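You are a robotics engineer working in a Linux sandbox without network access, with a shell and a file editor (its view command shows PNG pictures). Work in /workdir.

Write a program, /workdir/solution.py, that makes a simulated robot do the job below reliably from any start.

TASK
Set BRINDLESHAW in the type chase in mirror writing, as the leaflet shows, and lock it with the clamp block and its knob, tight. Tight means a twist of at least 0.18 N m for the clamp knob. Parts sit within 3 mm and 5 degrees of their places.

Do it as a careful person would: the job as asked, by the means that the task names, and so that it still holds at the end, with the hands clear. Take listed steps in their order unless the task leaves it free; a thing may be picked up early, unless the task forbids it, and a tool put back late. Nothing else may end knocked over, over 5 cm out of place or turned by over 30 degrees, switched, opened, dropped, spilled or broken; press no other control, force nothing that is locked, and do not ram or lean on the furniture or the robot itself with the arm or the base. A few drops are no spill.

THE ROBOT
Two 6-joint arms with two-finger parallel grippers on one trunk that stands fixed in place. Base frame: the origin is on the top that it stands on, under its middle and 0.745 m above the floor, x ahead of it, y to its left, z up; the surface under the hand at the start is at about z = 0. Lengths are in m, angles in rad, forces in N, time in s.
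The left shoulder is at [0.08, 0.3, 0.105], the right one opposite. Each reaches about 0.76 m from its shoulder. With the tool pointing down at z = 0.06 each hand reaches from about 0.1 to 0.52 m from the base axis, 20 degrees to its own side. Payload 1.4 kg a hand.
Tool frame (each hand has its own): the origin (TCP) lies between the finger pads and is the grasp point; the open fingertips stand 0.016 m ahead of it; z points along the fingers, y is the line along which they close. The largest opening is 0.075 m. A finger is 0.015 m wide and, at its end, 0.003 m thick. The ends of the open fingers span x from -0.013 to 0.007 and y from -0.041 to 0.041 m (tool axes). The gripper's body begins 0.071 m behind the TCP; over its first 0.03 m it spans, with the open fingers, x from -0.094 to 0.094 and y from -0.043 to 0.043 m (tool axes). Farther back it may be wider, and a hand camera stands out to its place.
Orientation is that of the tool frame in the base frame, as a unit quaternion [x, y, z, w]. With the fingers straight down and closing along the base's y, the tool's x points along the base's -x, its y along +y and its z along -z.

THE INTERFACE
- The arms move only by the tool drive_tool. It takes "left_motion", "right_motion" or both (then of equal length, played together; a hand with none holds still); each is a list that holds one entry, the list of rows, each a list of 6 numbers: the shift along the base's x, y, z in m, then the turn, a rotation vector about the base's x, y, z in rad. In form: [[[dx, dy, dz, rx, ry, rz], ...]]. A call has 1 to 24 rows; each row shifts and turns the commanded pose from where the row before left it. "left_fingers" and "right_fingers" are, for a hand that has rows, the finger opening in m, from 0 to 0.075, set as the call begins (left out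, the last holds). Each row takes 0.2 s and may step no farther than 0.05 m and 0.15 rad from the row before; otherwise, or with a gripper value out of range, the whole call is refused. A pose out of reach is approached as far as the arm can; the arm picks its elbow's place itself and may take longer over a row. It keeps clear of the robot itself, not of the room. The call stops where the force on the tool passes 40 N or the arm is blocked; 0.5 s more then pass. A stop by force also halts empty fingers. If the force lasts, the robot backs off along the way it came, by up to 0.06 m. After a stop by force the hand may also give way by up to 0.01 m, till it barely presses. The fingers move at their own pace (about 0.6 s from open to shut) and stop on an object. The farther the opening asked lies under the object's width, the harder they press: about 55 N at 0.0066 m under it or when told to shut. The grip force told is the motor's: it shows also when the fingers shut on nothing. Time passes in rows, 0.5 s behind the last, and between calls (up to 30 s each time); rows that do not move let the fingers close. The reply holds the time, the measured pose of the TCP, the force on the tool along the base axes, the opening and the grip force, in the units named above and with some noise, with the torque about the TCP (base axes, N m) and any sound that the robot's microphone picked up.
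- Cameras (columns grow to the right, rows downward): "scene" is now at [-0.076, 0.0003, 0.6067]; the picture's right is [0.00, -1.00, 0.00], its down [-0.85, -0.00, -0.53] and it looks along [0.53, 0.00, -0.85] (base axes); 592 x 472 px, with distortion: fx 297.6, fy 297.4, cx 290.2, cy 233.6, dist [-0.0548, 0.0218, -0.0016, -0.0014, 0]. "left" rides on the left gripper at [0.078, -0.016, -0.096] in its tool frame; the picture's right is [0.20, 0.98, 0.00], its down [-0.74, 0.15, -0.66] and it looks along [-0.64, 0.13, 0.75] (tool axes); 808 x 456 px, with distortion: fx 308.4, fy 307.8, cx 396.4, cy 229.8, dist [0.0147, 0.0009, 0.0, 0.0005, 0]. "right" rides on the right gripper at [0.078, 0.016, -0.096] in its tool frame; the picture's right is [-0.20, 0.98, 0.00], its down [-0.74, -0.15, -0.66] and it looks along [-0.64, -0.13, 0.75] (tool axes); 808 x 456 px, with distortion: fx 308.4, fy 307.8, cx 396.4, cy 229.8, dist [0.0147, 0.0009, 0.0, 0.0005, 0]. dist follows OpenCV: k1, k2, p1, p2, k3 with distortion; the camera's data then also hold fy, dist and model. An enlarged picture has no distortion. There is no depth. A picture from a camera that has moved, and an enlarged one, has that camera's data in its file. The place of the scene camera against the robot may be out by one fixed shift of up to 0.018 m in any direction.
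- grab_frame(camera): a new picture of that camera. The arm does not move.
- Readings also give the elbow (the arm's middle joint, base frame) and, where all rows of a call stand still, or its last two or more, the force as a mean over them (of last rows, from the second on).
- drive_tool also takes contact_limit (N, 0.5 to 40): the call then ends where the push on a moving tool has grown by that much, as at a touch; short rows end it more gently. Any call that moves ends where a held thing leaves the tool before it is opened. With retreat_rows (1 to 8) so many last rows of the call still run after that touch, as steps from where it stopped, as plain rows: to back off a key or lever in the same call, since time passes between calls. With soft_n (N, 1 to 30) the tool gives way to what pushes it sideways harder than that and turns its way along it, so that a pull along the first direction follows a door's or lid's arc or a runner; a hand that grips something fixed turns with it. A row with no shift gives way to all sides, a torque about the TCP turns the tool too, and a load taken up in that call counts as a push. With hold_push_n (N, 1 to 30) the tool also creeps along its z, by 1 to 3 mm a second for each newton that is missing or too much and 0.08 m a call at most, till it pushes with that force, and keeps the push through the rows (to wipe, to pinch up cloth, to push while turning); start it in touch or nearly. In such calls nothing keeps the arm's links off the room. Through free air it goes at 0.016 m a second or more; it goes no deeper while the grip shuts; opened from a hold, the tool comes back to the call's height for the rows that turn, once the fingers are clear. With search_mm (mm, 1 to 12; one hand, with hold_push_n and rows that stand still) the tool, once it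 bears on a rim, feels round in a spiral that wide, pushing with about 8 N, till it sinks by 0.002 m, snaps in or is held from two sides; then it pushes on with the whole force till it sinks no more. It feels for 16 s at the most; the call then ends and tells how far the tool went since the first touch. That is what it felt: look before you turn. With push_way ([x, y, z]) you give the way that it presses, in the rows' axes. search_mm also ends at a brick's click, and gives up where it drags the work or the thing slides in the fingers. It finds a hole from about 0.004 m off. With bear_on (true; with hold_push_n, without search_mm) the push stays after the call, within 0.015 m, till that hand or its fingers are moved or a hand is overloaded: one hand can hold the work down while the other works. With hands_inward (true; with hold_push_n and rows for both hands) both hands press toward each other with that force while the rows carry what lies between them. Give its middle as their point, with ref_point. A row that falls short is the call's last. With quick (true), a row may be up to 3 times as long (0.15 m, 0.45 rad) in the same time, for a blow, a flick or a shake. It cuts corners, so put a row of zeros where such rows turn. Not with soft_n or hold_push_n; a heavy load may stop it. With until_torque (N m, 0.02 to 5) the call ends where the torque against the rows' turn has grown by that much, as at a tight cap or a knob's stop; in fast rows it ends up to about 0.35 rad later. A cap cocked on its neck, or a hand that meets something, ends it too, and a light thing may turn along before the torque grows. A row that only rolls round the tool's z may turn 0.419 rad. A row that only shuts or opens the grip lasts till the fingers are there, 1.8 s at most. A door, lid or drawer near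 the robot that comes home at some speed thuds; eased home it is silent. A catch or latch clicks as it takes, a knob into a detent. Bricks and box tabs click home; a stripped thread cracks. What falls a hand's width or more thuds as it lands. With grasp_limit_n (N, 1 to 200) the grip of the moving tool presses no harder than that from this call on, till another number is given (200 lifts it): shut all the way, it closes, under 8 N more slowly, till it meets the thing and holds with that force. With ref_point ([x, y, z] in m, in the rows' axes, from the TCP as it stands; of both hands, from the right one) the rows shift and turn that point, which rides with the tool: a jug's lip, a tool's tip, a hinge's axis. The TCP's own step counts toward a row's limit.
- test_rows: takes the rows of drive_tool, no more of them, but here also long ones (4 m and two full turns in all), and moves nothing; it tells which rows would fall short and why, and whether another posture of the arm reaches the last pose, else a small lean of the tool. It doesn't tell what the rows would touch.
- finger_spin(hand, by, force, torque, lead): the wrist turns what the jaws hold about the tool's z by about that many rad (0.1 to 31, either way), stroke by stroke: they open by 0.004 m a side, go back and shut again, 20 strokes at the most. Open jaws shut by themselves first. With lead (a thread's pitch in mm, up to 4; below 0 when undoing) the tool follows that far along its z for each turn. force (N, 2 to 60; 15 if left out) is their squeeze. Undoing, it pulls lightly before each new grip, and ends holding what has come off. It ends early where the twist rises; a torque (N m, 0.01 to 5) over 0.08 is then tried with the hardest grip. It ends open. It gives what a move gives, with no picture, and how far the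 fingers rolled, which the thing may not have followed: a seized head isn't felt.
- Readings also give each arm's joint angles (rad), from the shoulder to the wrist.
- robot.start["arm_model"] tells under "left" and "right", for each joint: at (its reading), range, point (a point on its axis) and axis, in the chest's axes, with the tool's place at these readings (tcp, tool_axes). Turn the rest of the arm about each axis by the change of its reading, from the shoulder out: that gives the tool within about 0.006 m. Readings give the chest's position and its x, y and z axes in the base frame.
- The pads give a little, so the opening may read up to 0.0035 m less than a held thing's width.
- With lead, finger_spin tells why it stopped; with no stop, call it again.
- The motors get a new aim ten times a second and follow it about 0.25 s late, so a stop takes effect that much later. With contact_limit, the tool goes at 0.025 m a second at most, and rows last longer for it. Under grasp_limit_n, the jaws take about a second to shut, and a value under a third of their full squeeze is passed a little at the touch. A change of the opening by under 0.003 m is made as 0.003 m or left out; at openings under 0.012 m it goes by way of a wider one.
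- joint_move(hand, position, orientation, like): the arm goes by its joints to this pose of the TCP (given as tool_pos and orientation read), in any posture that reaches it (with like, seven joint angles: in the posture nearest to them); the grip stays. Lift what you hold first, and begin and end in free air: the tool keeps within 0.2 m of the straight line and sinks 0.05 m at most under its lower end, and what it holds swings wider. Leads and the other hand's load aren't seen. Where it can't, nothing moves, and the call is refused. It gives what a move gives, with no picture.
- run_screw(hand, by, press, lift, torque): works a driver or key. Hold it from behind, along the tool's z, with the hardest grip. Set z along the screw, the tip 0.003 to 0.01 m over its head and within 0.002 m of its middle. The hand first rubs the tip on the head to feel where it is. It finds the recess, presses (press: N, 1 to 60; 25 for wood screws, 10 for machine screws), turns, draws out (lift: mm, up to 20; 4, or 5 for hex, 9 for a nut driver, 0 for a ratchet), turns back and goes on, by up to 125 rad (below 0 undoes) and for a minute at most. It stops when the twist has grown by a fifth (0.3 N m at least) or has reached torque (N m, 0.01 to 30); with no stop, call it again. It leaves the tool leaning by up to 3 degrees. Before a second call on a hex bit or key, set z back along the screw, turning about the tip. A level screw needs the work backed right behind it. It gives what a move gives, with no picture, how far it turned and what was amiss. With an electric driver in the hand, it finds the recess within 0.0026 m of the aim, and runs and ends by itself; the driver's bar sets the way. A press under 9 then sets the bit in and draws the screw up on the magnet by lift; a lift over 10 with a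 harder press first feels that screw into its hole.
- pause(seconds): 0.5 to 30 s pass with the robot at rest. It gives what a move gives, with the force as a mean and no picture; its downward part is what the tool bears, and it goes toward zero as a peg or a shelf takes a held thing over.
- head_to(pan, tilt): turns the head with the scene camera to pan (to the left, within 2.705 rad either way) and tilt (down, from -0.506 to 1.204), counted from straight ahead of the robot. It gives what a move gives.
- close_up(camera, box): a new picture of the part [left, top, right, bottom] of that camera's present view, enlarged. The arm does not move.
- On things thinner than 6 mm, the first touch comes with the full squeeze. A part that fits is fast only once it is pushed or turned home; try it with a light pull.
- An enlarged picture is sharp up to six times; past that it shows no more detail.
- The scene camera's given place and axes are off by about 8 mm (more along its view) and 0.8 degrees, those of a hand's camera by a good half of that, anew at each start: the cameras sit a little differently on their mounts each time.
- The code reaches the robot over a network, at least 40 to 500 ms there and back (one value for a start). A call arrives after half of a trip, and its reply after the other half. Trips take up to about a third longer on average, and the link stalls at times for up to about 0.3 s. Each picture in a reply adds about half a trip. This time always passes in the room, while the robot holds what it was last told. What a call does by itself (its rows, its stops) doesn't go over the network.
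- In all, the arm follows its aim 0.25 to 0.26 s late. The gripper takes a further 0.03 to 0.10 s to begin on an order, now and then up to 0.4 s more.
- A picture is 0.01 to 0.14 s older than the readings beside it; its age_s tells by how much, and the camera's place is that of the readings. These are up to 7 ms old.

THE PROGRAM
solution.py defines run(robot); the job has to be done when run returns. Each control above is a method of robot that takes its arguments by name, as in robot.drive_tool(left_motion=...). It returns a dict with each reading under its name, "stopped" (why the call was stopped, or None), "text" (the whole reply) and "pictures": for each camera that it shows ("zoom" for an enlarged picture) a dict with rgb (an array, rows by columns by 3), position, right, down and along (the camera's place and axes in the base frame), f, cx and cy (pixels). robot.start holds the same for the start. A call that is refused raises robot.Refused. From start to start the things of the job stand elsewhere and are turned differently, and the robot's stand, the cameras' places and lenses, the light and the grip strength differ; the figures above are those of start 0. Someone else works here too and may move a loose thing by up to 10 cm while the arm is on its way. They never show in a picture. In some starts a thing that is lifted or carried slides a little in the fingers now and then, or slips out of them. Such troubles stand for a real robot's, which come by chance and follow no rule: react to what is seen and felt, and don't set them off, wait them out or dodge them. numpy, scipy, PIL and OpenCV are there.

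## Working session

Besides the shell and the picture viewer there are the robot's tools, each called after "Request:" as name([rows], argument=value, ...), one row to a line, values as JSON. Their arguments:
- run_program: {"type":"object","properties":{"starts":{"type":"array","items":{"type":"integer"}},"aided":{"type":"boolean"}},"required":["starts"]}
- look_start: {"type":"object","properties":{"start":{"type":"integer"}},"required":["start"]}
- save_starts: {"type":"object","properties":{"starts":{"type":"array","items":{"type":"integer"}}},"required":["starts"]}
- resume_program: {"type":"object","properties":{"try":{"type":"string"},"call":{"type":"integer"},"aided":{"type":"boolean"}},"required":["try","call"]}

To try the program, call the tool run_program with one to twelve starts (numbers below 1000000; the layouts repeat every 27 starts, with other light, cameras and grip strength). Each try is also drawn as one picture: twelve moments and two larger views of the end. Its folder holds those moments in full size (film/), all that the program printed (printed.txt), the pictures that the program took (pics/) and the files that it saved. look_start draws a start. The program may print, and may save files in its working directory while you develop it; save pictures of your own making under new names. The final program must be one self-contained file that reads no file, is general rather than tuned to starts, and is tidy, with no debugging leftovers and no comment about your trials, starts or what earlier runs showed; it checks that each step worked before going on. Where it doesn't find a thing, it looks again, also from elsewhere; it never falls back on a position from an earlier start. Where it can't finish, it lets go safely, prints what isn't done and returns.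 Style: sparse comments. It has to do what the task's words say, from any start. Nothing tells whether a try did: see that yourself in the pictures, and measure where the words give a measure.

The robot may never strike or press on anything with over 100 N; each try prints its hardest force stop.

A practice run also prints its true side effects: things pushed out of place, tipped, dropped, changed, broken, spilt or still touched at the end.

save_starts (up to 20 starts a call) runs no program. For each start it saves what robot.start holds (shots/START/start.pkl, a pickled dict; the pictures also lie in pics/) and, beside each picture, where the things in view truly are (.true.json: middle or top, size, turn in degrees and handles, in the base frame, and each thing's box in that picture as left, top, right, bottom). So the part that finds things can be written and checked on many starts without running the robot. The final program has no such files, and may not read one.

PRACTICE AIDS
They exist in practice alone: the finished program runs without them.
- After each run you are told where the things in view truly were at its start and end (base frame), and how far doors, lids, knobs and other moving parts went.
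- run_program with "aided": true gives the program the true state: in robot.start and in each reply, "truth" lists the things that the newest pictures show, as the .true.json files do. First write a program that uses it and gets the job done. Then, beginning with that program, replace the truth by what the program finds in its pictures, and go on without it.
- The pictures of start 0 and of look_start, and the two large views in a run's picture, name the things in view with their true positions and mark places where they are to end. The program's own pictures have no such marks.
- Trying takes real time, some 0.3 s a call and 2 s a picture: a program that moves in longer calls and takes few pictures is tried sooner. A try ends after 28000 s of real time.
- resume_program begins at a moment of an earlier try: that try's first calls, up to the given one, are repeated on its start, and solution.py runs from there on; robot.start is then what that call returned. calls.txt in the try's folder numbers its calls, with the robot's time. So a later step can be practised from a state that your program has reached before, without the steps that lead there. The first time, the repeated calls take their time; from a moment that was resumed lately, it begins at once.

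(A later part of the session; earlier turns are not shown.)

```bash
cd /workdir && cat src/kin.py src/view.py src/track.py src/models.py
```

```text
import math
from collections import Counter, namedtuple
from contextlib import suppress
from functools import lru_cache
from itertools import takewhile

import cv2
import numpy as np
from scipy.ndimage import gaussian_filter1d, maximum_filter1d
from scipy.spatial.transform import Rotation

MM = 0.001
SIDE = {"left": 1.0, "right": -1.0}
SHOULDER_R, SHOULDER_Z = 0.02, 0.105
UPPER, FORE, FORE_BEND, WRIST = 0.264, 0.25224, 0.2402, 0.0739
TCP_X, TCP_Z = 0.0441, 0.1663
Q_LOW = np.array([-2.583, -1.535, 0.26, -1.535, 0.035, -2.059])
Q_HIGH = np.array([3.019, 2.059, 3.054, 1.535, 3.106, 2.059])


def rot(v):
    return cv2.Rodrigues(np.asarray(v, float))[0]


def rotvec(m):
    return Rotation.from_matrix(m[:3, :3]).as_rotvec()


def pose(p=(0, 0, 0), r=(0, 0, 0)):
    t = np.eye(4)
    t[:3, :3] = r if np.ndim(r) == 2 else rot(r)
    t[:3, 3] = p
    return t


def inv(t):
    return pose(-t[:3, :3].T @ t[:3, 3], t[:3, :3].T)


def apply(t, p):
    return np.asarray(p, float) @ t[:3, :3].T + t[:3, 3]


def chain(hand, q):
    s = SIDE[hand]
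    base = pose((0.06, 0.3 * s, SHOULDER_Z), (0, 0, -s * q[0]))
    upper = base @ pose((SHOULDER_R, 0, 0), (0, q[1], 0))
    fore = upper @ pose((0, 0, UPPER), (0, q[2], 0))
    wrist = fore @ pose((-FORE * math.sin(FORE_BEND), 0, FORE * math.cos(FORE_BEND)), (0, q[3], 0))
    swing = wrist @ pose((0, 0, WRIST), (-s * (q[4] - math.pi / 2), 0, 0))
    roll = swing @ pose(r=(0, 0, -s * q[5]))
    return base, upper, fore, wrist, swing, roll, roll @ pose((TCP_X, 0, TCP_Z))


def forward(hand, q):
    return chain(hand, q)[-1]


def inverse(hand, t):
    """The joints for a tool pose; the arm is stretched out if the pose is beyond its reach."""
    s = SIDE[hand]
    w = apply(t, (-TCP_X, 0, -TCP_Z)) - (0.06, 0.3 * s, SHOULDER_Z)
    heading = math.atan2(w[1], w[0])
    m = rot((0, 0, -heading)) @ t[:3, :3]
    pitch = math.atan2(m[0, 2], m[2, 2]) % (2 * math.pi)
    swing = -math.asin(np.clip(m[1, 2], -1, 1))
    roll = math.atan2(m[1, 0], m[1, 1])
    r = math.hypot(w[0], w[1]) - SHOULDER_R - WRIST * math.sin(pitch)
    z = w[2] - WRIST * math.cos(pitch)
    c = np.clip((r * r + z * z - UPPER ** 2 - FORE ** 2) / (2 * UPPER * FORE), -1, 1)
    bend = math.acos(c)
    lift = math.atan2(r, z) - math.atan2(FORE * math.sin(bend), UPPER + FORE * c)
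    elbow = bend + FORE_BEND
    return np.array([-s * heading, lift, elbow, pitch - lift - elbow, math.pi / 2 - s * swing, -s * roll])


class View:
    """A picture, seen from where its camera is believed to be."""

    def __init__(self, pic, camera):
        self.camera = camera
        self.rgb = np.asarray(pic["rgb"], np.float32)
        self.root = np.sqrt(self.rgb + 8)
        self.h, self.w = self.rgb.shape[:2]
        self.f = np.array([pic["f"], pic.get("fy", pic["f"])])
        self.c = np.array([pic["cx"], pic["cy"]])
        self.dist = np.array(pic.get("dist", np.zeros(5)), float)
        self.hidden = np.zeros((self.h, self.w), np.float32)

    @property
    def eye(self):
        return self.camera.eye

    def pixels(self, p):
        z = np.maximum(p[..., 2], 1e-3)
        x, y = p[..., 0] / z, p[..., 1] / z
        k1, k2, p1, p2 = self.dist[:4]
        r = np.minimum(x * x + y * y, 4.0)
        g = 1 + k1 * r + k2 * r * r
        return np.stack([x * g + 2 * p1 * x * y + p2 * (r + 2 * x * x),
                         y * g + p1 * (r + 2 * y * y) + 2 * p2 * x * y], -1) * self.f + self.c

    def project(self, p):
        return self.pixels(apply(inv(self.eye), p))

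    def on_level(self, uv, z):
        k = np.array([[self.f[0], 0, self.c[0]], [0, self.f[1], self.c[1]], [0, 0, 1]])
        xy = cv2.undistortPoints(np.asarray(uv, float).reshape(-1, 1, 2), k, self.dist).reshape(-1, 2)
        eye = self.eye
        d = np.column_stack([xy, np.ones(len(xy))]) @ eye[:3, :3].T
        return eye[:3, 3] + d * ((z - eye[2, 3]) / np.minimum(d[:, 2], -1e-3))[:, None]

    def inside(self, uv, margin=0.0):
        u, v = uv[..., 0], uv[..., 1]
        return (u > margin) & (u < self.w - 1 - margin) & (v > margin) & (v < self.h - 1 - margin)

    def sample(self, uv, image):
        uv = np.clip(uv, -1e4, 1e4).astype(np.float32)
        return cv2.remap(image, uv[..., 0], uv[..., 1], cv2.INTER_LINEAR)

    def colours(self, points, blur=0.0):
        """The colours at a grid of points in the room, and which of them are in view."""
        uv = self.project(points)
        rgb = cv2.GaussianBlur(self.rgb, (0, 0), blur) if blur > 0.5 else self.rgb
        return self.sample(uv, rgb), self.inside(uv, 1) & (self.sample(uv, self.hidden) < 0.5)

    def hide(self, solids):
        uv = np.stack(np.meshgrid(np.arange(2, self.w, 5), np.arange(2, self.h, 5)), -1)
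        hit = shadowed(self.on_level(uv, 0.02), self.eye[:3, 3], solids).reshape(uv.shape[:2])
        self.hidden = np.maximum(self.hidden, cv2.resize(hit.astype(np.float32), (self.w, self.h)))


# Edge samples are rows of (point, tangent, colour change to the tangent's left; zeros for any change).
def edge(a, b, step, change=(0, 0, 0), trim=0.0008):
    a, b = np.asarray(a, float), np.asarray(b, float)
    length = np.linalg.norm(b - a)
    n = max(int((length - 2 * trim) / step), 0) + 1
    way = (b - a) / length
    s = (np.arange(n) + 0.5) / n * (length - 2 * trim) + trim
    return np.column_stack([a + s[:, None] * way, np.tile(np.r_[way, change], (n, 1))])


def shadowed(points, eye, boxes):
    hit = np.zeros(len(points), bool)
    for frame, low, high in boxes:
        back = inv(frame)
        p = apply(back, points)
        d = apply(back, eye) - p
        d[np.abs(d) < 1e-9] = 1e-9
        a, b = (np.asarray(low) - p) / d, (np.asarray(high) - p) / d
        near, far = np.minimum(a, b).max(1), np.maximum(a, b).min(1)
        hit |= (near < far) & (far > 0) & (near < 1)
    return hit


def shifted(t, d, pivot):
    """The pose t after a small shift and turn d, in its own axes and about pivot."""
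    m = rot(d[3:])
    return t @ pose(d[:3] + pivot - m @ pivot, m)


def difference(a, b, pivot):
    d = inv(a) @ b
    return np.r_[apply(d, pivot) - pivot, rotvec(d)]


class Scan:
    """Edge strength across each model edge, and how the edges move with the pose."""
    STEP, GRAIN = 0.5, 0.06

    def __init__(self, view, model, t, pivot, cov, widest):
        seen = inv(view.eye) @ t
        e = model(inv(seen)[:3, 3])
        p = apply(seen, e[:, :3])
        uv = view.pixels(p)
        keep = view.inside(uv, 4) & (p[:, 2] > 0.03)
        if keep.any():
            keep &= view.sample(uv[None], view.hidden)[0] < 0.5
        e, p, uv = e[keep], p[keep], uv[keep]
        self.count, self.edges, self.uv = len(e), e, uv
        if not self.count:
            return
        grad = np.stack([view.pixels(p + 1e-5 * seen[:3, k]) - uv for k in range(3)], -1) / 1e-5
        along = np.einsum("nik,nk->ni", grad, e[:, 3:6])
        along /= np.linalg.norm(along, axis=1, keepdims=True) + 1e-9
        self.normal = np.column_stack([along[:, 1], -along[:, 0]])
        g = np.einsum("ni,nik->nk", self.normal, grad)
        self.jac = np.column_stack([g, np.cross(e[:, :3] - pivot, g)])
        self.scale = np.median(np.linalg.norm(g, axis=1))
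        spread = np.sqrt(np.einsum("ni,ij,nj->n", self.jac, cov, self.jac))
        self.half = int(np.clip(3 * np.percentile(spread, 80), 3, widest) / self.STEP) + 4
        s = np.arange(-self.half, self.half + 1) * self.STEP
        line = uv[:, None] + self.normal[:, None] * s[:, None]
        colour = sum(view.sample(line + along[:, None] * k, view.root) for k in (-1.5, 0, 1.5)) / 3
        change = gaussian_filter1d(colour, 1.6, axis=1, order=1, mode="nearest") / self.STEP
        signed = np.maximum(np.einsum("nsc,nc->ns", change, e[:, 6:9]), 0)
        self.strength = np.where(e[:, 6:9].any(1)[:, None], signed, np.linalg.norm(change, axis=2) / 1.7)
        self.strength *= view.inside(line, 2)
        a, b, c = self.strength[:, :-2], self.strength[:, 1:-1], self.strength[:, 2:]
        self.peak = np.where((b > a) & (b >= c), b * b / (b * b + self.GRAIN ** 2), 0)
        self.peak[self.peak < 0.25] = 0
        self.offset = s[1:-1] + self.STEP * 0.5 * (a - c) / np.minimum(a - 2 * b + c, -1e-6)
        self.peak *= np.sqrt(b / (maximum_filter1d(b, 11, axis=1) + 1e-6))

    def field(self, blur):
        s = (np.arange(self.peak.shape[1]) - self.half + 1) * self.STEP
        out = np.zeros_like(self.peak)
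        rows = np.arange(self.count)
        for j in np.argsort(-self.peak, axis=1)[:, :8].T:
            bump = np.exp(-0.5 * ((s - self.offset[rows, j][:, None]) / blur) ** 2)
            out = np.maximum(out, self.peak[rows, j][:, None] * bump)
        return out

    def score(self, field, d):
        j = np.rint(d @ self.jac.T / self.STEP).astype(int) + self.half - 1
        return field[np.arange(self.count), np.clip(j, 0, field.shape[1] - 1)].sum(1)

    def match(self, d, blur):
        miss = self.offset - (self.jac @ d)[:, None]
        w = self.peak * np.exp(-0.5 * np.minimum((miss / blur) ** 2, 60))
        j = w.argmax(1)
        rows = np.arange(self.count)
        return miss[rows, j], w[rows, j]


Fit = namedtuple("Fit", "pose info pull support count")


def track(views, model, t, cov, pivot=(0, 0, 0), widest=30, rounds=3):
    """Fits a model's edges to pictures, from the pose t with covariance cov."""
    pivot = np.asarray(pivot, float)
    rng = np.random.default_rng(0)
    first, prior, open_cov = t, np.linalg.inv(cov), cov
    for turn in range(rounds):
        scans = [s for s in (Scan(v, model, t, pivot, open_cov, widest) for v in views) if s.count]
        count = sum(s.count for s in scans)
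        if count < 8:
            return Fit(first, np.zeros((6, 6)), np.zeros(6), 0.0, count)
        gone = difference(first, t, pivot)
        worth = min(1.0, 40 / count)
        best, cloud = np.zeros(6), open_cov
        for _ in range(7):
            spread = np.median(np.concatenate([np.einsum("ni,ij,nj->n", s.jac, cloud, s.jac) for s in scans])) ** 0.5
            if spread < 0.7:
                break
            d = best + rng.standard_normal((700, 6)) @ np.linalg.cholesky(cloud).T
            d[0] = best
            value = worth * sum(s.score(s.field(max(0.9, 0.35 * spread)), d) for s in scans)
            value -= 0.15 * np.einsum("ni,ij,nj->n", d + gone, prior, d + gone)
            top = d[np.argsort(-value)[:30]]
            best = top[:4].mean(0)
            cloud = 0.85 * (top - best).T @ (top - best) / len(top) + 0.1 * cloud
        if turn < rounds - 1:
            fields = [s.field(1.0) for s in scans]
            steps = np.linspace(-3, 3, 121)[:, None]
            for way in np.diag(np.sqrt(np.diag(open_cov))):
                d = best + steps * way
                value = worth * sum(s.score(f, d) for s, f in zip(scans, fields))
                best = d[np.argmax(value - 0.15 * np.einsum("ni,ij,nj->n", d + gone, prior, d + gone))]
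        for blur in (2.0, 1.5, 1.2, 1.0, 0.8, 0.8):
            info, pull = np.zeros((6, 6)), np.zeros(6)
            for s in scans:
                miss, w = s.match(best, blur)
                info += (s.jac.T * w) @ s.jac * worth / 0.25
                pull += s.jac.T @ (w * miss) * worth / 0.25
            best = best + np.linalg.solve(info + prior, pull - prior @ (best + gone))
        t = shifted(t, best, pivot)
        open_cov = np.linalg.inv(info / 300 + prior) + 0.15 * np.diag(np.diag(cov)) * (turn == 0)
    support = sum(s.match(best, math.hypot(0.8, 0.15 * MM * s.scale))[1].sum() for s in scans)
    return Fit(t, info, prior @ difference(first, t, pivot), support / count, count)


# Part frames: origin under the middle, x along the line of type (away from the stud), z up.
DEPTH, SHOULDER, FACE = 21.0 * MM, 21.2 * MM, 23.6 * MM
WIDTH = {c: w * MM for c, w in dict(B=13.7, R=14.4, I=9.6, N=15.8, D=15.3, L=12.7, E=13.2, S=14.2, H=15.0,
                                    A=17.5, W=21.0, T=15.0, C=16.2).items()}
GLYPHS = {
    "B": "0,83 -18,78 -34,67 -43,52 -45,30 -42,21 -33,6 -47,-8 -53,-26 -53,-39 -44,-62 -31,-75 -16,-81 -4,-83 53,-83"
         " 53,83|-22,-18 -10,-10 27,-9 27,-57 -8,-57 -19,-51 -27,-36|-16,48 -4,57 27,57 27,17 -4,17 -15,25 -19,38",
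    "R": "57,83 -6,83 -24,75 -39,62 -49,40 -49,26 -46,14 -34,-4 -16,-16 -57,-83 -27,-83 11,-19 31,-19 31,-83 57,-83"
         "|-18,47 -5,57 31,57 31,7 0,7 -14,13 -23,30",
    "I": "-33,83 -33,57 -13,57 -13,-57 -33,-57 -33,-83 33,-83 33,-57 13,-57 13,57 33,57 33,83",
    "N": "-63,83 -63,-83 -43,-83 37,30 37,-83 63,-83 63,83 43,83 -37,-30 -37,83",
    "D": "-20,73 -36,61 -47,47 -58,24 -61,0 -58,-24 -47,-47 -36,-61 -20,-73 -2,-81 16,-83 61,-83 61,83 16,83 -2,81"
         "|35,57 35,-57 6,-56 -10,-49 -26,-33 -35,-8 -35,8 -26,33 -10,49 6,56",
    "L": "48,83 22,83 22,-57 -48,-57 -48,-83 48,-83",
    "E": "-51,83 -51,57 25,57 25,16 -36,16 -36,-10 25,-10 25,-57 -51,-57 -51,-83 51,-83 51,83",
    "S": "0,83 -16,81 -32,74 -53,56 -35,37 -18,52 0,57 18,52 28,40 28,30 17,17 -16,11 -33,3 -45,-6 -52,-19 -56,-36"
         " -52,-51 -42,-66 -31,-75 -16,-81 0,-83 16,-81 32,-74 53,-56 35,-37 18,-52 0,-57 -18,-52 -28,-40 -28,-30"
         " -17,-17 16,-11 33,-3 45,6 52,19 56,36 52,51 42,66 31,75 16,81",
    "H": "-59,83 -59,-83 -33,-83 -33,-13 33,-13 33,-83 59,-83 59,83 33,83 33,13 -33,13 -33,83",
    "A": "-14,83 -72,-83 -45,-83 -30,-41 30,-41 45,-83 72,-83 14,83|0,44 21,-15 -21,-15",
    "W": "90,83 63,83 38,-26 8,76 -8,76 -38,-26 -63,83 -90,83 -51,-83 -28,-83 0,11 28,-83 51,-83",
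    "T": "-59,83 -59,57 -13,57 -13,-83 13,-83 13,57 59,57 59,83",
    "C": "-10,83 -36,78 -67,57 -53,36 -25,54 -9,57 9,53 22,44 34,29 40,10 40,-10 34,-29 22,-44 9,-53 -9,-57 -25,-54"
         " -53,-36 -67,-57 -36,-78 -10,-83 17,-78 41,-62 58,-41 66,-14 66,14 58,41 41,62 17,78",
}
CHASE_END, CHASE_SIDE, FLOOR = 124.5 * MM, 34.9 * MM, 12.4 * MM
WALL_TOP, WALL_OUT, WALL_IN, BEVEL, CHANNEL_END = 22.4 * MM, 23.07 * MM, 10.95 * MM, 1.2 * MM, 113.42 * MM
STUD_X, STUD_TOP, STUD_R = -97.5 * MM, 39.75 * MM, 3.0 * MM
BLOCK, HOLE_X, HOLE_R = np.array([60.0, 21.0, 20.7]) * MM, -15.05 * MM, 3.65 * MM
KNOB_R, KNOB_ROOT, KNOB_BORE, KNOB_TEETH = 14.5 * MM, 13.45 * MM, 3.43 * MM, 24
KNOB_NECK, KNOB_H, PITCH = 6.0 * MM, 18.0 * MM, 1.0 * MM

ANY, DARKER, WARMER = (0, 0, 0), (-0.33, -0.34, -0.33), (0.8, 0, -0.6)
OFF_BLUE, OFF_RED, OFF_BRASS, LESS_YELLOW = (0.3, 0, -1.1), (-0.8, 0.4, 0), (-0.6, -0.2, 0.8), (0.4, -1.2, 0)

# A letter that has fallen over is named with the number of its lie. One quarter turn about -y rights it,
# or lays it on a side if it is face down.
LIES = [rot((0, math.pi / 2, 0)) @ rot((0, 0, k * math.pi / 2)) for k in range(4)] + [rot((0, math.pi, 0))]


def part_of(name):
    return name.rstrip("01234")


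def fallen(name):
    return name != part_of(name)


def size_of(name):
    if fallen(name):
        return np.abs(LIES[int(name[1])]) @ size_of(name[0])
    if name in WIDTH:
        return np.array([WIDTH[name], DEPTH, FACE])
    return {"block": BLOCK, "knob": np.array([2 * KNOB_R, 2 * KNOB_R, KNOB_H])}[name]


def clockwise(xy):
    xy = np.asarray(xy, float)
    return xy if (xy[:, 0] * np.roll(xy[:, 1], -1) - xy[:, 1] * np.roll(xy[:, 0], -1)).sum() < 0 else xy[::-1]


def loop(xy, z, step, change, trim=0.0008):
    p = np.column_stack([xy, np.full(len(xy), z)])
    return np.vstack([edge(a, b, step, change, min(trim, 0.3 * np.linalg.norm(b - a)))
                      for a, b in zip(p, np.roll(p, -1, 0))])


def oblong(a, b):
    return np.array([(a, b), (a, -b), (-a, -b), (-a, b)])


def ring(x, radius, n):
    a = -2 * math.pi * np.arange(n) / n
    return np.column_stack([x + radius * np.cos(a), radius * np.sin(a)])


def faces_eye(e, eye):
    return (eye[1] - e[:, 1]) * e[:, 3] - (eye[0] - e[:, 0]) * e[:, 4] > 0


def box_edges(size, eye, step, outline, crease):
    """Edges of a box on the origin: outline(face) and crease(face, neighbour) give their colour change."""
    half, middle, out = np.asarray(size) / 2, np.array([0, 0, size[2] / 2]), []
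    faces = [(k, s) for k in range(3) for s in (1, -1)]
    shown = {(k, s): s * (eye[k] - middle[k]) - half[k] > 0.04 * np.linalg.norm(eye) for k, s in faces}
    for k, s in (f for f in faces if shown[f]):
        for j, u in (f for f in faces if f[0] != k):
            change = crease((k, s), (j, u)) if shown[j, u] else outline((k, s))
            if change is not None:
                way = np.cross(u * np.eye(3)[j], s * np.eye(3)[k])
                centre = middle + (s * np.eye(3)[k] + u * np.eye(3)[j]) * half
                out.append(edge(centre - way * half, centre + way * half, step, change))
    return np.vstack(out) if out else np.zeros((0, 9))


@lru_cache(None)
def glyph(letter):
    parts = [np.array([p.split(",") for p in part.split()], float) * 0.1 * MM for part in GLYPHS[letter].split("|")]
    return [clockwise(p)[::-1 if k else 1] for k, p in enumerate(parts)]


@lru_cache(None)
def glyph_ink(letter):
    ink = np.zeros((260, 260), np.uint8)
    cv2.fillPoly(ink, [np.rint((p / MM * 10 + 130) * 8).astype(np.int32) for p in glyph(letter)], 1, shift=3)
    return ink


@lru_cache(None)
def glyph_rim(letter):
    return np.vstack([loop(p, FACE, 1.8 * MM, DARKER, 0.5 * MM) for p in glyph(letter)])


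def letter_edges(letter, eye):
    size = (WIDTH[letter], DEPTH, SHOULDER)
    body = box_edges(size, eye, 1.8 * MM, lambda f: WARMER if f == (2, 1) else OFF_BRASS,
                     lambda f, g: WARMER if f == (2, 1) else None)
    if eye[2] < FACE + 0.2 * np.linalg.norm(eye):
        return body
    rim = glyph_rim(letter).copy()
    rim[faces_eye(rim, eye), 2] = SHOULDER
    e = np.vstack([rim, body])
    # Keep the samples whose outer side is not covered by the raised letter.
    p = e[:, :3] + 0.35 * MM * np.column_stack([-e[:, 4], e[:, 3], np.zeros(len(e))])
    free = np.ones(len(e), bool)
    for z in np.linspace(SHOULDER, FACE, 4):
        q = p + (eye - p) * ((z - p[:, 2]) / (eye[2] - p[:, 2]))[:, None]
        j = np.clip(np.rint(q[:, :2] / MM * 10 + 130).astype(int), 0, 259)
        free &= glyph_ink(letter)[j[:, 1], j[:, 0]] == 0
    return e[free]


def fallen_edges(name, eye):
    m = LIES[int(name[1])]
    t = pose((0, 0, size_of(name)[2] / 2) - m[:, 2] * FACE / 2, m)
    size = np.abs(m) @ (WIDTH[name[0]], DEPTH, SHOULDER)
    foot = apply(t, (0, 0, SHOULDER / 2)) - (0, 0, size[2] / 2)
    body = box_edges(size, eye - foot, 1.8 * MM, lambda f: LESS_YELLOW if f == (2, 1) else ANY,
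                     lambda f, g: LESS_YELLOW if f == (2, 1) else None)
    body[:, :3] += foot
    if m[2, 2] < -0.5:
        return body
    # From above, the raised letter shows as a light strip beside the body.
    p = apply(t, glyph_rim(name[0])[:, :3])
    p = p[~((np.abs(p[:, 1] - p[:, 1:2]) < MM) & (p[:, 2] > p[:, 2:] + 1.5 * MM)).any(1)]
    strip = np.column_stack([p, np.tile(np.r_[0, -1, 0, LESS_YELLOW], (len(p), 1))])
    solid = (pose(foot), -size * (0.5, 0.5, 0), size * (0.5, 0.5, 1) + (MM / 2, 0, 0))
    return np.vstack([body, strip[~shadowed(p, eye, [solid])]])


def block_edges(eye):
    e = box_edges(BLOCK, eye, 2.5 * MM, lambda f: OFF_RED, lambda f, g: ANY if f > g else None)
    if min(eye[2], BLOCK[2] - eye[2]) > 0:
        return e
    above = eye[2] > 0
    return np.vstack([e, loop(ring(HOLE_X, HOLE_R, 20)[::-1 if above else 1], BLOCK[2] * above, 1, (-1, 0, 0))])


def post_edges(x, radius, low, high, eye, step):
    way = np.array([eye[0] - x, eye[1], 0]) / (math.hypot(eye[0] - x, eye[1]) + 1e-9)
    side = np.array([-way[1], way[0], 0]) * radius
    a, b = np.array([x, 0, low]), np.array([x, 0, high])
    return np.vstack([edge(b + side, a + side, step, DARKER), edge(a - side, b - side, step, DARKER)])


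def knob_edges(eye):
    star = ring(0, 1.0, 2 * KNOB_TEETH) * np.tile([KNOB_R, KNOB_ROOT], KNOB_TEETH)[:, None]
    top, foot = loop(star, KNOB_H, 1, DARKER), loop(star, KNOB_NECK, 1, DARKER)
    toward = eye[:2] / (np.linalg.norm(eye[:2]) + 1e-9)
    foot = foot[faces_eye(foot, eye) & (foot[:, :2] @ toward > 0.6 * KNOB_R)]
    return np.vstack([top, foot, loop(ring(0, KNOB_BORE, 20)[::-1], KNOB_H, 1, DARKER)])


def stud_edges(eye, low=FLOOR):
    return np.vstack([post_edges(STUD_X, STUD_R * 0.95, low + MM, STUD_TOP - MM, eye, 1.5 * MM),
                      loop(ring(STUD_X, 2 * MM, 10), STUD_TOP, 1, ANY)])


@lru_cache(None)
def chase_rims():
    def rim(a, b, z, change, inward=False):
        c = oblong(a, b)[::-1 if inward else 1]
        return np.vstack([edge((*p, z), (*q, z), 1.6 * MM if p[0] == q[0] else 5 * MM, change)
                          for p, q in zip(c, np.roll(c, -1, 0))])
    base = rim(CHASE_END, CHASE_SIDE, FLOOR, OFF_BLUE)
    return (base[np.abs(base[:, 1]) > WALL_OUT + MM], rim(CHASE_END, WALL_OUT, WALL_TOP, OFF_BLUE),
            rim(CHANNEL_END + BEVEL, WALL_IN + BEVEL, WALL_TOP, ANY, True),
            rim(CHANNEL_END, WALL_IN, WALL_TOP - BEVEL, DARKER, True))


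def chase_edges(eye):
    base, wall, upper, lower = chase_rims()
    walls = [(np.eye(4), (-CHASE_END, -WALL_OUT - MM, FLOOR), (CHASE_END, WALL_OUT + MM, WALL_TOP))]
    bevel = np.column_stack([-lower[:, 4], lower[:, 3], np.ones(len(lower))])
    return np.vstack([base[~shadowed(base[:, :3], eye, walls)], wall, upper,
                      lower[((eye - lower[:, :3]) * bevel).sum(1) > 0], stud_edges(eye)])


def card_edges(eye):
    corners = apply(CARD_FACE, np.array([(-0.5, 0, 0), (-0.5, 0, 1), (0.5, 0, 1), (0.5, 0, 0)]) * (CARD_WIDTH, 0, CARD_SLANT))
    return np.vstack([edge(a, b, 0.01, DARKER) for a, b in zip(corners, np.roll(corners, -1, 0))])


def edges_of(name, eye):
    if name in WIDTH:
        return letter_edges(name, eye)
    if fallen(name):
        return fallen_edges(name, eye)
    return {"block": block_edges, "knob": knob_edges, "chase": chase_edges, "card": card_edges}[name](eye)


# A finger in the tool frame, y counted outward from its pad.
TIP, PAD_FRONT, PAD_BACK, BACK_SLOPE = 15.5 * MM, 5.3 * MM, -5.1 * MM, 0.84
FINGER_HULLS = np.array([
    [(6.5, -0.3, 15.8), (6.5, 3.2, 15), (-5.3, -0.3, 15.6), (-5.3, 3.2, 15), (6.5, 0, -8), (6.5, 7.3, -8),
     (-25, 0, -8), (-25, 8, -8)],
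    [(6.5, 0, -8), (6.5, 7.3, -8), (-25, 0, -8), (-25, 8, -8), (7, 0, -64), (7, 26, -56), (-62, 0, -52),
     (-62, 30, -56)]]) * MM


def nominal_lens(hand):
    s = SIDE[hand]
    along, right = np.array([-0.6432, 0.1332 * s, 0.7540]), np.array([0.2026 * s, 0.9793, 0])
    u, _, v = np.linalg.svd(np.column_stack([right, np.cross(along, right), along]))
    return pose((0.0783, -0.0162 * s, -0.0961), u @ v)


def finger_edges(opening):
    lines = (((6.4, 3.17, 12.5), (6.4, 5.9, -2.7), 1.1), ((-4.3, 0.03, 15.3), (4.5, 0.03, 15.5), 1.5),
             ((-21.3, 0.03, -4.0), (-6.7, 0.03, 13.2), 2.2), ((6.4, 1.2, 14.65), (6.4, 2.8, 14.65), 0.5))
    return np.vstack([edge(*[np.array((x * MM, s * (opening / 2 + y * MM), z * MM)) for x, y, z in (a, b)],
                           step * MM, ANY, 0) for a, b, step in lines for s in (1, -1)])


def finger_mask(view, tool, opening):
    mask = np.zeros((view.h, view.w), np.float32)
    shapes = [hull * (1, s, 1) + (0, s * opening / 2, 0) for hull in FINGER_HULLS for s in (1, -1)]
    shapes.append(np.array([(x, y, z) for x in (-0.09, 0.012) for y in (-0.06, 0.06) for z in (-0.056, -0.08)]))
    for shape in shapes:
        cv2.fillConvexPoly(mask, cv2.convexHull(np.rint(view.project(apply(tool, shape))).astype(np.int32)), 1.0)
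    return cv2.dilate(mask, np.ones((5, 5)))
```

```bash
cd /workdir && cat src/solids.py src/find.py src/world.py
```

```text
# Solids are boxes (frame, low corner, high corner).
CARD_WIDTH, CARD_SLANT, CARD_FOOT, CARD_HEIGHT = 0.42, 0.297, 0.0965, 0.265
CARD_FACE = pose((0, -CARD_FOOT, 0), (-math.acos(CARD_HEIGHT / CARD_SLANT), 0, 0))
MAST = [(np.eye(4), (-0.05, -0.05, 0), (0.05, 0.05, 0.045)),
        (pose(r=(0, -0.33, 0)), (-0.025, -0.022, 0), (0.04, 0.022, 0.5))]
LINKS = ((0, (-0.045, -0.04, -0.105), (0.055, 0.04, 0.04)),
         (1, (-0.036, -0.04, 0), (0.036, 0.04, 0.17)),
         (1, (-0.04, -0.052, 0.17), (0.04, 0.052, 0.30)),
         (2, (-0.09, -0.045, -0.03), (0.0, 0.045, 0.10)),
         (2, (-0.092, -0.038, 0.10), (-0.028, 0.038, 0.275)),
         (3, (-0.035, -0.04, 0), (0.065, 0.04, 0.10)),
         (6, (-0.078, -0.034, -0.15), (-0.01, 0.034, -0.08)),
         (6, (-0.094, -0.045, -0.101), (0.01, 0.045, -0.06)),
         (6, (0.01, -0.034, -0.122), (0.1, 0.034, -0.078)))


def card_solids(t):
    return [(t @ CARD_FACE, (-CARD_WIDTH / 2, 0, 0), (CARD_WIDTH / 2, 0.05, CARD_SLANT)),
            (t, (-CARD_WIDTH / 2, 0, 0), (CARD_WIDTH / 2, CARD_FOOT, 0.19))]


def arm_solids(hand, q, opening):
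    frames = chain(hand, q)
    side = opening / 2
    return [(frames[k], low, high) for k, low, high in LINKS] + [
        (frames[6], (-0.062, -side - 0.034, -0.08), (0.007, side + 0.034, -0.035)),
        (frames[6], (-0.04, -side - 0.016, -0.035), (0.007, side + 0.016, -0.008)),
        (frames[6], (-0.018, -side - 0.007, -0.008), (0.007, side + 0.007, 0.016))]


def grown(solids, by):
    return [(frame, np.subtract(low, by), np.add(high, by)) for frame, low, high in solids]


def solids_of(name, t):
    if name == "card":
        return card_solids(t)
    if name == "chase":
        return [(t, (-CHASE_END, -CHASE_SIDE, 0), (CHASE_END, CHASE_SIDE, FLOOR)),
                (t, (-CHASE_END, -WALL_OUT, 0), (CHASE_END, WALL_OUT, WALL_TOP)),
                (t, (STUD_X - STUD_R, -STUD_R, 0), (STUD_X + STUD_R, STUD_R, STUD_TOP))]
    x, y, z = size_of(name)
    if name in WIDTH:
        return [(t, (-x / 2, -y / 2, 0), (x / 2, y / 2, SHOULDER)),
                (t, (1.5 * MM - x / 2, 2.2 * MM - y / 2, SHOULDER), (x / 2 - 1.5 * MM, y / 2 - 2.2 * MM, z))]
    return [(t, (-x / 2, -y / 2, 0), (x / 2, y / 2, z))]


@lru_cache(None)
def skin(low, high):
    sides = [np.linspace(a, b, int((b - a) / 0.035) + 2) for a, b in zip(low, high)]
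    p = np.stack(np.meshgrid(*sides), -1).reshape(-1, 3)
    return p[((p == low) | (p == high)).any(1)]


def points_of(solids):
    return np.vstack([apply(frame, skin(tuple(low), tuple(high))) for frame, low, high in solids])


def distance(points, solids):
    """The least distance from the points to the solids; below zero inside one."""
    least = 1.0
    for frame, low, high in solids:
        p = (points - frame[:3, 3]) @ frame[:3, :3]
        out = np.maximum(low - p, p - high)
        least = min(least, (np.linalg.norm(np.maximum(out, 0), axis=1) + np.minimum(out.max(1), 0)).min())
    return least


class Ground:
    """A picture laid flat on one level of the room."""

    def __init__(self, view, z, step, middle=(0.1, 0.0), half=0.76, slant=2.6):
        self.step, self.low = step, np.asarray(middle[:2]) - half
        s = np.arange(int(2 * half / step) + 1) * step
        x, y = np.meshgrid(self.low[0] + s, self.low[1] + s)
        shrink = step * view.f[0] / max(view.eye[2, 3], 0.05)
        self.rgb, self.seen = view.colours(np.stack([x, y, np.full_like(x, z)], -1), 0.3 * shrink)
        self.seen &= np.hypot(x - view.eye[0, 3], y - view.eye[1, 3]) < slant * view.eye[2, 3]

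    def tint(self, weights):
        return self.rgb @ np.float32(weights) / (self.rgb.sum(2) + 40)

    def usual(self, feature):
        return np.median(feature[self.seen]) if self.seen.any() else 0.0

    def peaks(self, feature, inner, outer, turns, least):
        """Poses at which a feature (0 to 1) fills an oblong and is missing from a larger one around it."""
        s = np.arange(-int(math.hypot(*outer) / self.step) - 1, int(math.hypot(*outer) / self.step) + 2) * self.step
        x, y = np.meshgrid(s, s)
        feature = np.float32(np.where(self.seen, np.clip(feature, 0, 1), 0.25))
        best, turn = np.full(feature.shape, -1, np.float32), np.zeros(feature.shape)
        for a in np.arange(turns) * math.pi / turns:
            u, v = np.abs(x * math.cos(a) + y * math.sin(a)), np.abs(y * math.cos(a) - x * math.sin(a))
            core, gap, whole = (np.clip(np.minimum(p - u, q - v) / self.step + 0.5, 0, 1)
                                for p, q in (inner, np.add(inner, outer) / 2, outer))
            kernel = core / core.sum() - (whole - gap) / (whole - gap).sum()
            score = cv2.filter2D(feature, -1, np.float32(kernel))
            turn[score > best] = a
            best = np.maximum(best, score)
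        found = []
        while len(found) < 3 and best.max() > least:
            i, j = np.unravel_index(best.argmax(), best.shape)
            found.append((float(best[i, j]), pose((*(self.low + self.step * np.array([j, i])), 0), (0, 0, turn[i, j]))))
            cv2.circle(best, (int(j), int(i)), len(s) // 2, -1, -1)
        return found


def spot_block(view):
    g = Ground(view, 0.015, 3 * MM)
    return g.peaks((g.tint((1, -2, 1)) - 0.06) / 0.07, (0.031, 0.013), (0.047, 0.031), 24, 0.45)


def spot_knob(view):
    g = Ground(view, KNOB_H, 2.5 * MM)
    around = cv2.morphologyEx(np.where(g.seen, g.rgb.max(2), 255), cv2.MORPH_OPEN, np.ones((19, 19)))
    light = np.log((g.rgb.min(2) + 10) / (np.maximum(around, g.usual(g.rgb.min(2))) + 10))
    return g.peaks((light - 0.15) / 0.3, (0.011, 0.011), (0.027, 0.027), 4, 0.65)


def spot_chase(view):
    g = Ground(view, 0.02, 4 * MM)
    blue = g.tint((-1, 0, 1))
    return g.peaks((blue - g.usual(blue) - 0.008) / 0.028, (0.124, 0.033), (0.15, 0.058), 45, 0.4)


def spot_card(view):
    light = cv2.morphologyEx(view.rgb.min(2), cv2.MORPH_CLOSE, np.ones((15, 15)))
    white = max(np.percentile(light[view.hidden < 0.5], 97), 140)
    light = np.clip((light / white - 0.68) / 0.14, 0, 1) * (1 - view.hidden) + 0.4 * view.hidden
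    rim = np.array([(u, 0, v) for u in np.linspace(-1, 1, 9) for v in np.linspace(-1, 1, 7) if max(abs(u), abs(v)) == 1])
    half = np.array([CARD_WIDTH, 0, CARD_SLANT]) / 2
    rng = np.random.default_rng(0)
    bearing, far = rng.uniform(-math.pi, math.pi, 20000), rng.uniform(0.35, 0.85, 20000)
    tries = np.column_stack([far * np.cos(bearing), far * np.sin(bearing), bearing + rng.uniform(-2.4, -0.7, 20000)])
    for margin in (0.03, 0.02, 0.015, 0.01, 0.007, 0.005):
        p = apply(CARD_FACE, np.vstack([rim * (half - margin), rim * (half + margin)]) + (0, 0, half[2]))
        xy = (p[:, 0] + 1j * p[:, 1]) * np.exp(1j * tries[:, 2:]) + tries[:, :1] + 1j * tries[:, 1:2]
        uv = view.project(np.stack([xy.real, xy.imag, np.broadcast_to(p[:, 2], xy.shape)], -1))
        value = np.where(view.inside(uv), view.sample(uv, light), 0.4)
        score = value[:, :len(rim)].mean(1) - value[:, len(rim):].mean(1)
        best = tries[np.argsort(-score)[:40]]
        tries = np.repeat(best, 60, 0) + rng.standard_normal((2400, 3)) * margin * np.array([0.6, 0.6, 3])
    return [(score.max(), pose((*best[0, :2], 0), (0, 0, best[0, 2])))] if score.max() > 0.3 else []


def spot_warm(view):
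    """Middles and sizes of the patches of wood or brass, the largest first."""
    g = Ground(view, 0.015, 3 * MM)
    warm = g.tint((1, 0, -1))
    mask = g.seen & (warm > min(g.usual(warm), 0.05) + 0.09) & (g.tint((1, -2, 1)) < 0.07) & (g.rgb.max(2) > 70)
    _, _, stats, _ = cv2.connectedComponentsWithStats(cv2.morphologyEx(np.uint8(mask), cv2.MORPH_CLOSE, np.ones((7, 7))))
    return [(np.r_[g.low + g.step * (box[:2] + box[2:4] / 2), 0.015], g.step * box[2:4].max() / 2)
            for box in sorted(stats[1:], key=lambda box: -box[4]) if box[4] >= 12]


@lru_cache(None)
def type_patterns():
    x, y = np.meshgrid(np.arange(-14.0, 15), np.arange(-14.0, 15))
    names, inks, masks = [], [], []
    for letter in GLYPHS:
        ink = cv2.GaussianBlur(np.float32(glyph_ink(letter)), (0, 0), 7)
        for a in np.radians(np.arange(0, 360, 7.5)):
            u, v = x * math.cos(a) + y * math.sin(a), y * math.cos(a) - x * math.sin(a)
            mask = (np.abs(u) < WIDTH[letter] / MM / 2 - 0.3) & (np.abs(v) < DEPTH / MM / 2 - 0.7)
            shape = cv2.remap(ink, np.float32(10 * u + 130), np.float32(10 * v + 130), cv2.INTER_LINEAR)
            shape = (shape - shape[mask].mean()) * mask
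            names.append((letter, a))
            inks.append(shape.ravel() / np.linalg.norm(shape))
            masks.append(mask.ravel())
    return names, np.float32(inks).T, np.float32(masks).T


def read_type(view, z, middle, half):
    """The letters that stand face up on the level z around a point, the surest first.

    Each comes with its score and with one or two readings (letter, pose).
    """
    g = Ground(view, z + FACE, MM, middle, half + 0.02, 1.5)
    red, blue = np.sqrt(g.rgb[..., 0] + 10), np.sqrt(g.rgb[..., 2] + 10)
    ink = cv2.morphologyEx(blue, cv2.MORPH_TOPHAT, cv2.getStructuringElement(cv2.MORPH_ELLIPSE, (7, 7))) * g.seen
    dense = cv2.GaussianBlur(ink, (0, 0), 4.5)
    dense[:20], dense[-20:], dense[:, :20], dense[:, -20:] = 0, 0, 0, 0
    tops = np.argwhere((dense == cv2.dilate(dense, np.ones((13, 13)))) & (dense > 1.15))
    names, inks, masks = type_patterns()
    found = []
    for i, j in sorted(tops, key=lambda p: -dense[tuple(p)])[:14]:
        score = 1.0
        for image in (ink, red - 11):
            cuts = np.lib.stride_tricks.sliding_window_view(image[i - 19:i + 20, j - 19:j + 20], (29, 29)).reshape(121, -1)
            energy = np.maximum(cuts ** 2 @ masks - (cuts @ masks) ** 2 / masks.sum(0), 0)
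            match = np.maximum(cuts @ inks, 1e-3)
            score = score * match / np.sqrt(energy + 100) * (match / match.max()) ** 0.3
        best, readings = score.max(0), {}
        for n in takewhile(lambda n: best[n] > max(0.8 * best.max(), 0.36) and len(readings) < 2, np.argsort(-best)):
            v, u = np.add(divmod(score[:, n].argmax(), 11), (i - 5, j - 5))
            if g.seen[v - 14:v + 15, u - 14:u + 15].ravel()[masks[:, n] > 0].mean() < 0.9:
                break
            readings.setdefault(names[n][0], pose((*(g.low + MM * np.array([u, v])), z), (0, 0, names[n][1])))
        if readings and best.max() > 0.42:
            found.append((best.max(), list(readings.items())))
    return sorted(found, key=lambda f: -f[0])


class Trouble(Exception):
    pass


class NotFound(Trouble):
    pass


def standing(shift, turn):
    return np.array([shift, shift, 0.3 * MM, 0.004, 0.004, turn])


def lift(z):
    return pose((0, 0, z))


def yaw_of(t):
    return math.atan2(t[1, 0], t[0, 0])


class World:
    """One Gaussian belief over the errors of the arms and the head and the poses of the things."""
    NOISE = np.diag([0.25 * MM] * 3 + [0.003] * 3) ** 2

    def __init__(self):
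        self.value, self.slot, self.cov = {}, {}, np.zeros((0, 0))

    def __getitem__(self, name):
        return self.value[name]

    def __contains__(self, name):
        return name in self.value

    def things(self):
        return {name: t for name, t in self.value.items() if isinstance(name, str)}

    def put(self, name, value, spread):
        if name not in self.slot:
            self.slot[name] = slice(len(self.cov), len(self.cov) + 6)
            self.cov = np.pad(self.cov, (0, 6))
        s = self.slot[name]
        self.cov[s], self.cov[:, s] = 0, 0
        self.cov[s, s] = np.diag(spread) ** 2
        self.value[name] = value

    def loosen(self, name, spread, keep=1.0):
        s = self.slot[name]
        self.cov[s] *= keep
        self.cov[:, s] *= keep
        self.cov[s, s] += np.diag(spread) ** 2

    def forget(self, name):
        self.value.pop(name, None)

    def seen_from(self, camera, t, name=None):
        """How the pose in which a camera sees a thing at t depends on the belief, and its covariance."""
        h = np.zeros((6, len(self.cov)))
        if name:
            h[:, self.slot[name]] = np.eye(6)
        for key, (speeds, spins) in camera.errors(t[:3, 3]).items():
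            h[:, self.slot[key]] = -np.hstack([speeds @ t[:3, :3], spins @ t[:3, :3]]).T
        return h, h @ self.cov @ h.T + self.NOISE

    def surprise(self, camera, name, fit):
        _, s = self.seen_from(camera, self[name], name)
        d = difference(self[name], fit.pose, np.zeros(3))
        return d @ np.linalg.solve(np.eye(6) + fit.info @ s, fit.info @ d)

    def observe(self, camera, name, fit):
        h, s = self.seen_from(camera, self[name], name)
        after = np.linalg.inv(np.linalg.inv(s) + fit.info)
        gain = self.cov @ h.T @ np.linalg.inv(s)
        step = gain @ after @ (fit.info @ difference(self[name], fit.pose, np.zeros(3)) + fit.pull)
        self.cov -= gain @ (s - after) @ gain.T
        for key, value in self.value.items():
            part = step[self.slot[key]]
            self.value[key] = value + part if value.ndim == 1 else shifted(value, part, np.zeros(3))


class Camera:
    def __init__(self, robot, world, name):
        self.robot, self.world, self.name = robot, world, name
        self.whole = View(robot.start["pictures"][name], self)

    def picture(self, at=None, size=0.0):
        """The whole picture, or a close-up that reaches at least size around a point of the room."""
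        if at is None:
            return self.robot.grab_frame(camera=self.name)["pictures"][self.name]
        v = self.whole
        depth = max(apply(inv(self.eye), at)[2], 0.05)
        half = np.clip(size * v.f[0] / depth, v.h / 12, v.h / 2 - 1) * np.array([v.w / v.h, 1])
        middle = np.clip(v.project(at), half, (v.w, v.h) - half)
        box = [int(side) for side in np.r_[middle - half, middle + half]]
        return self.robot.close_up(camera=self.name, box=box)["pictures"]["zoom"]


class Head(Camera):
    def __init__(self, robot, world):
        super().__init__(robot, world, "scene")
        self.told = None
        world.put(("head", "shift"), np.zeros(6), [0.008] * 3 + [0.002] * 3)
        world.put(("head", "mount"), np.zeros(6), [0.006, 0.006, 0.012, 0.014, 0.014, 0.014])

    @property
    def eye(self):
        shift, mount = self.world["head", "shift"], self.world["head", "mount"]
        return pose(shift[:3], shift[3:]) @ self.told @ pose(mount[:3], mount[3:])

    def errors(self, point):
        def free(t):
            axes = t[:3, :3].T
            return np.vstack([axes, np.cross(axes, point - t[:3, 3])]), np.vstack([0 * axes, axes])
        return {("head", "shift"): free(np.eye(4)), ("head", "mount"): free(self.eye)}

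    def turn(self, pan):
        self.robot.head_to(pan=pan, tilt=1.05)
        self.robot.pause(seconds=0.5)
        self.world.loosen(("head", "mount"), [0.001] * 3 + [0.003] * 3)

    def view(self, at=None, size=0.0):
        pic = self.picture(at, size)
        u, _, v = np.linalg.svd(np.column_stack([pic["right"], pic["down"], pic["along"]]))
        self.told = pose(pic["position"], u @ v)
        return View(pic, self)


class Arm(Camera):
    """Moves one arm through joint space, allowing for the offsets and the friction of its joints."""
    OFFSET = np.radians([[-0.5, 0.5, 0.5, 2.0, 1.0, 0.0], [1.2, 1.0, 1.2, 2.0, 2.0, 3.0]])
    PLAY = np.array([0.003, 0.002, 0.0025, 0.004, 0.004, 0.004])
    BAND = np.array([0.0046, 0.0092, 0.009, 0.007, 0.0068, 0.0077])

    def __init__(self, robot, world, hand):
        super().__init__(robot, world, hand)
        world.put((hand, "offset"), *self.OFFSET.copy())
        world.put((hand, "play"), np.zeros(6), self.PLAY)
        self.q = np.delete(robot.start[hand + "_joint angles"], 2)
        self.read(robot.start)
        self.aim, self.aim_known = self.q.copy(), False
        self.band, self.sag = self.BAND.copy(), np.zeros(6)
        self.lens, self.calibrated = nominal_lens(hand), False
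        self.holds, self.in_hand = None, None

    def read(self, reply):
        h = self.name
        q = inverse(h, pose(reply[h + "_tool_pos"], Rotation.from_quat(reply[h + "_orientation"]).as_matrix()))
        told = np.delete(reply[h + "_joint angles"], 2)
        if np.abs(q - told).max() > 0.02:
            q = told
        moved = np.linalg.norm(q - self.q)
        keep = 0.85 * math.exp(-moved)
        self.world.value[h, "play"] *= keep
        self.world.loosen((h, "play"), self.PLAY * math.sqrt(1 - keep ** 2), keep)
        self.world.loosen((h, "offset"), self.PLAY * 0.15 * math.sqrt(moved))
        self.q, self.opening, self.squeeze = q, reply[h + "_gripper_width"], reply[h + "_grip_force"]
        self.force, self.twist = np.array(reply[h + "_force"]), reply[h + "_ft_torque"][2]

    @property
    def error(self):
        return self.world[self.name, "offset"] + self.world[self.name, "play"]

    @property
    def tool(self):
        return forward(self.name, self.q + self.error)

    @property
    def eye(self):
        return self.tool @ self.lens

    def errors(self, point):
        s, frames = SIDE[self.name], chain(self.name, self.q + self.error)[:6]
        local = ((0, 0, -s), (0, 1, 0), (0, 1, 0), (0, 1, 0), (-s, 0, 0), (0, 0, -s))
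        axes = np.array([f[:3, :3] @ axis for f, axis in zip(frames, local)])
        moves = np.cross(axes, point - np.array([f[:3, 3] for f in frames])), axes
        return {(self.name, "offset"): moves, (self.name, "play"): moves}

    def solids(self, q=None, opening=None):
        q = self.q if q is None else q
        return arm_solids(self.name, q + self.error, round(self.opening if opening is None else opening, 3))

    def joints(self, t):
        return inverse(self.name, t) - self.error

    def drive(self, aims, fingers=None, **options):
        """Plays joint aims as rows, splitting those that are too long. Tells why it stopped, if it did."""
        rows, ends, last, before = [], [], self.aim, forward(self.name, self.aim)
        for aim in np.clip(aims, Q_LOW + 0.015, Q_HIGH - 0.015):
            goal = forward(self.name, aim)
            n = int(max(np.linalg.norm(goal[:3, 3] - before[:3, 3]) / 0.035,
                        np.linalg.norm(rotvec(goal[:3, :3] @ before[:3, :3].T)) / 0.13)) + 1
            for q in np.linspace(last, aim, n + 1)[1:]:
                t = forward(self.name, q)
                rows.append(np.r_[t[:3, 3] - before[:3, 3], rotvec(t[:3, :3] @ before[:3, :3].T)].tolist())
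                ends.append(q)
                before = t
            last = aim
        if fingers is not None:
            options[self.name + "_fingers"] = float(fingers)
        for k in range(0, len(rows), 24):
            reply = self.robot.drive_tool(**{self.name + "_motion": [rows[k:k + 24]]}, **options)
            self.read(reply)
            self.aim = ends[k:k + 24][-1]
            stop = reply["stopped"] or next((key for key in reply if "out of reach" in key), None)
            if not stop and np.abs(self.aim - self.q).max() > 0.12:
                stop = "the arm did not follow"
            if stop:
                note("STOPPED", stop, (self.aim - self.q) * 1e3)
                self.aim, self.aim_known = self.q.copy(), False
                return stop
        return None

    def reset_aim(self):
        """Rows are relative; in free air this ties them to a known pose again."""
        if not self.aim_known:
            aim = np.clip(self.q, Q_LOW + 0.03, Q_HIGH - 0.03)
            t = forward(self.name, aim)
            try:
                self.read(self.robot.joint_move(hand=self.name, position=t[:3, 3].tolist(), like=np.insert(aim, 2, 0).tolist(),
                                                orientation=Rotation.from_matrix(t[:3, :3]).as_quat().tolist()))
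                self.aim, self.aim_known = aim, True
                note("reset aim", (self.q - aim) * 1e3)
            except self.robot.Refused as e:
                note("RESET REFUSED", str(e))

    def move(self, aims, **options):
        stop = self.drive(aims, **options)
        if stop:
            raise Trouble(stop)

    def lead(self, way):
        return self.sag + np.sign(way) * self.band

    def straight(self, t, pace=0.005):
        """Joint aims for a straight way from where the tool is to t, each leading its joint by the friction."""
        here = self.tool
        turn = rotvec(t[:3, :3] @ here[:3, :3].T)
        n = int(max(np.linalg.norm(t[:3, 3] - here[:3, 3]) / pace, np.linalg.norm(turn) / (8 * pace))) + 1
        qs = [self.joints(pose(here[:3, 3] + s * (t[:3, 3] - here[:3, 3]), rot(s * turn) @ here[:3, :3]))
              for s in np.arange(1, n + 1) / n]
        way = (qs[-1] - self.q) * (np.abs(qs[-1] - self.q) > 0.003)
        return [q + self.lead(way) for q in qs + qs[-1:]]

    def along(self, poses):
        """Joint aims through a series of tool poses."""
        qs = np.array([self.joints(t) for t in poses])
        ways = np.gradient(qs, axis=0)
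        aims = qs + self.sag + self.band * np.tanh(ways / 0.002)
        return [*aims, aims[-1]]

    def line(self, t, pace=0.005, **options):
        self.move(self.straight(t, pace), **options)

    def settle(self, t, tolerance=0.6 * MM, tries=4):
        """Brings the tool down to rest at t, each joint always arriving from the same side."""
        goal = self.joints(t)
        way = goal - self.joints(lift(0.012) @ t)
        way[[0, 4, 5]] = 0.02, 0.03, 0.03
        way = np.sign(way) * np.maximum(np.abs(way), 0.02)
        for _ in range(tries):
            goal = self.joints(t)
            back = goal - way + self.lead(-way)
            self.move([back, back] + [goal - s * way + self.lead(way) for s in (0.75, 0.5, 0.25, 0, 0)])
            late = np.clip(goal - self.q, -0.008, 0.008)
            self.sag += 0.3 * late
            self.band = np.clip(self.band + 0.1 * np.sign(way) * late, 0.5 * self.BAND, 1.6 * self.BAND)
            miss = (self.tool - t)[:3, 3]
            note("settle", miss * 1e3, late * 1e3)
            if np.linalg.norm(miss[:2]) < tolerance:
                break

    def relax(self):
        self.drive([self.q + self.sag] * 2)

    def grip(self, opening, rows=4, **options):
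        return self.drive([self.aim] * rows, fingers=opening, **options)

    def view(self, at=None, size=0.0):
        view = View(self.picture(at, size), self)
        view.hidden = finger_mask(view, self.tool, self.opening)
        return view

    def calibrate(self):
        """Finds where the camera sits on the hand from the fingertips in its picture."""
        view = View(self.picture(apply(self.tool, (0, 0, 0.008)), 0.033), self)
        cov = np.diag([0.005] * 3 + [0.012] * 3) ** 2
        fit = track([view], lambda eye: finger_edges(self.opening), self.tool, cov, self.lens[:3, 3], 70)
        note("lens", fit.support, difference(self.tool, fit.pose, np.zeros(3)) * U)
        if fit.support > 0.7:
            self.lens, self.calibrated = inv(fit.pose) @ self.eye, True
```

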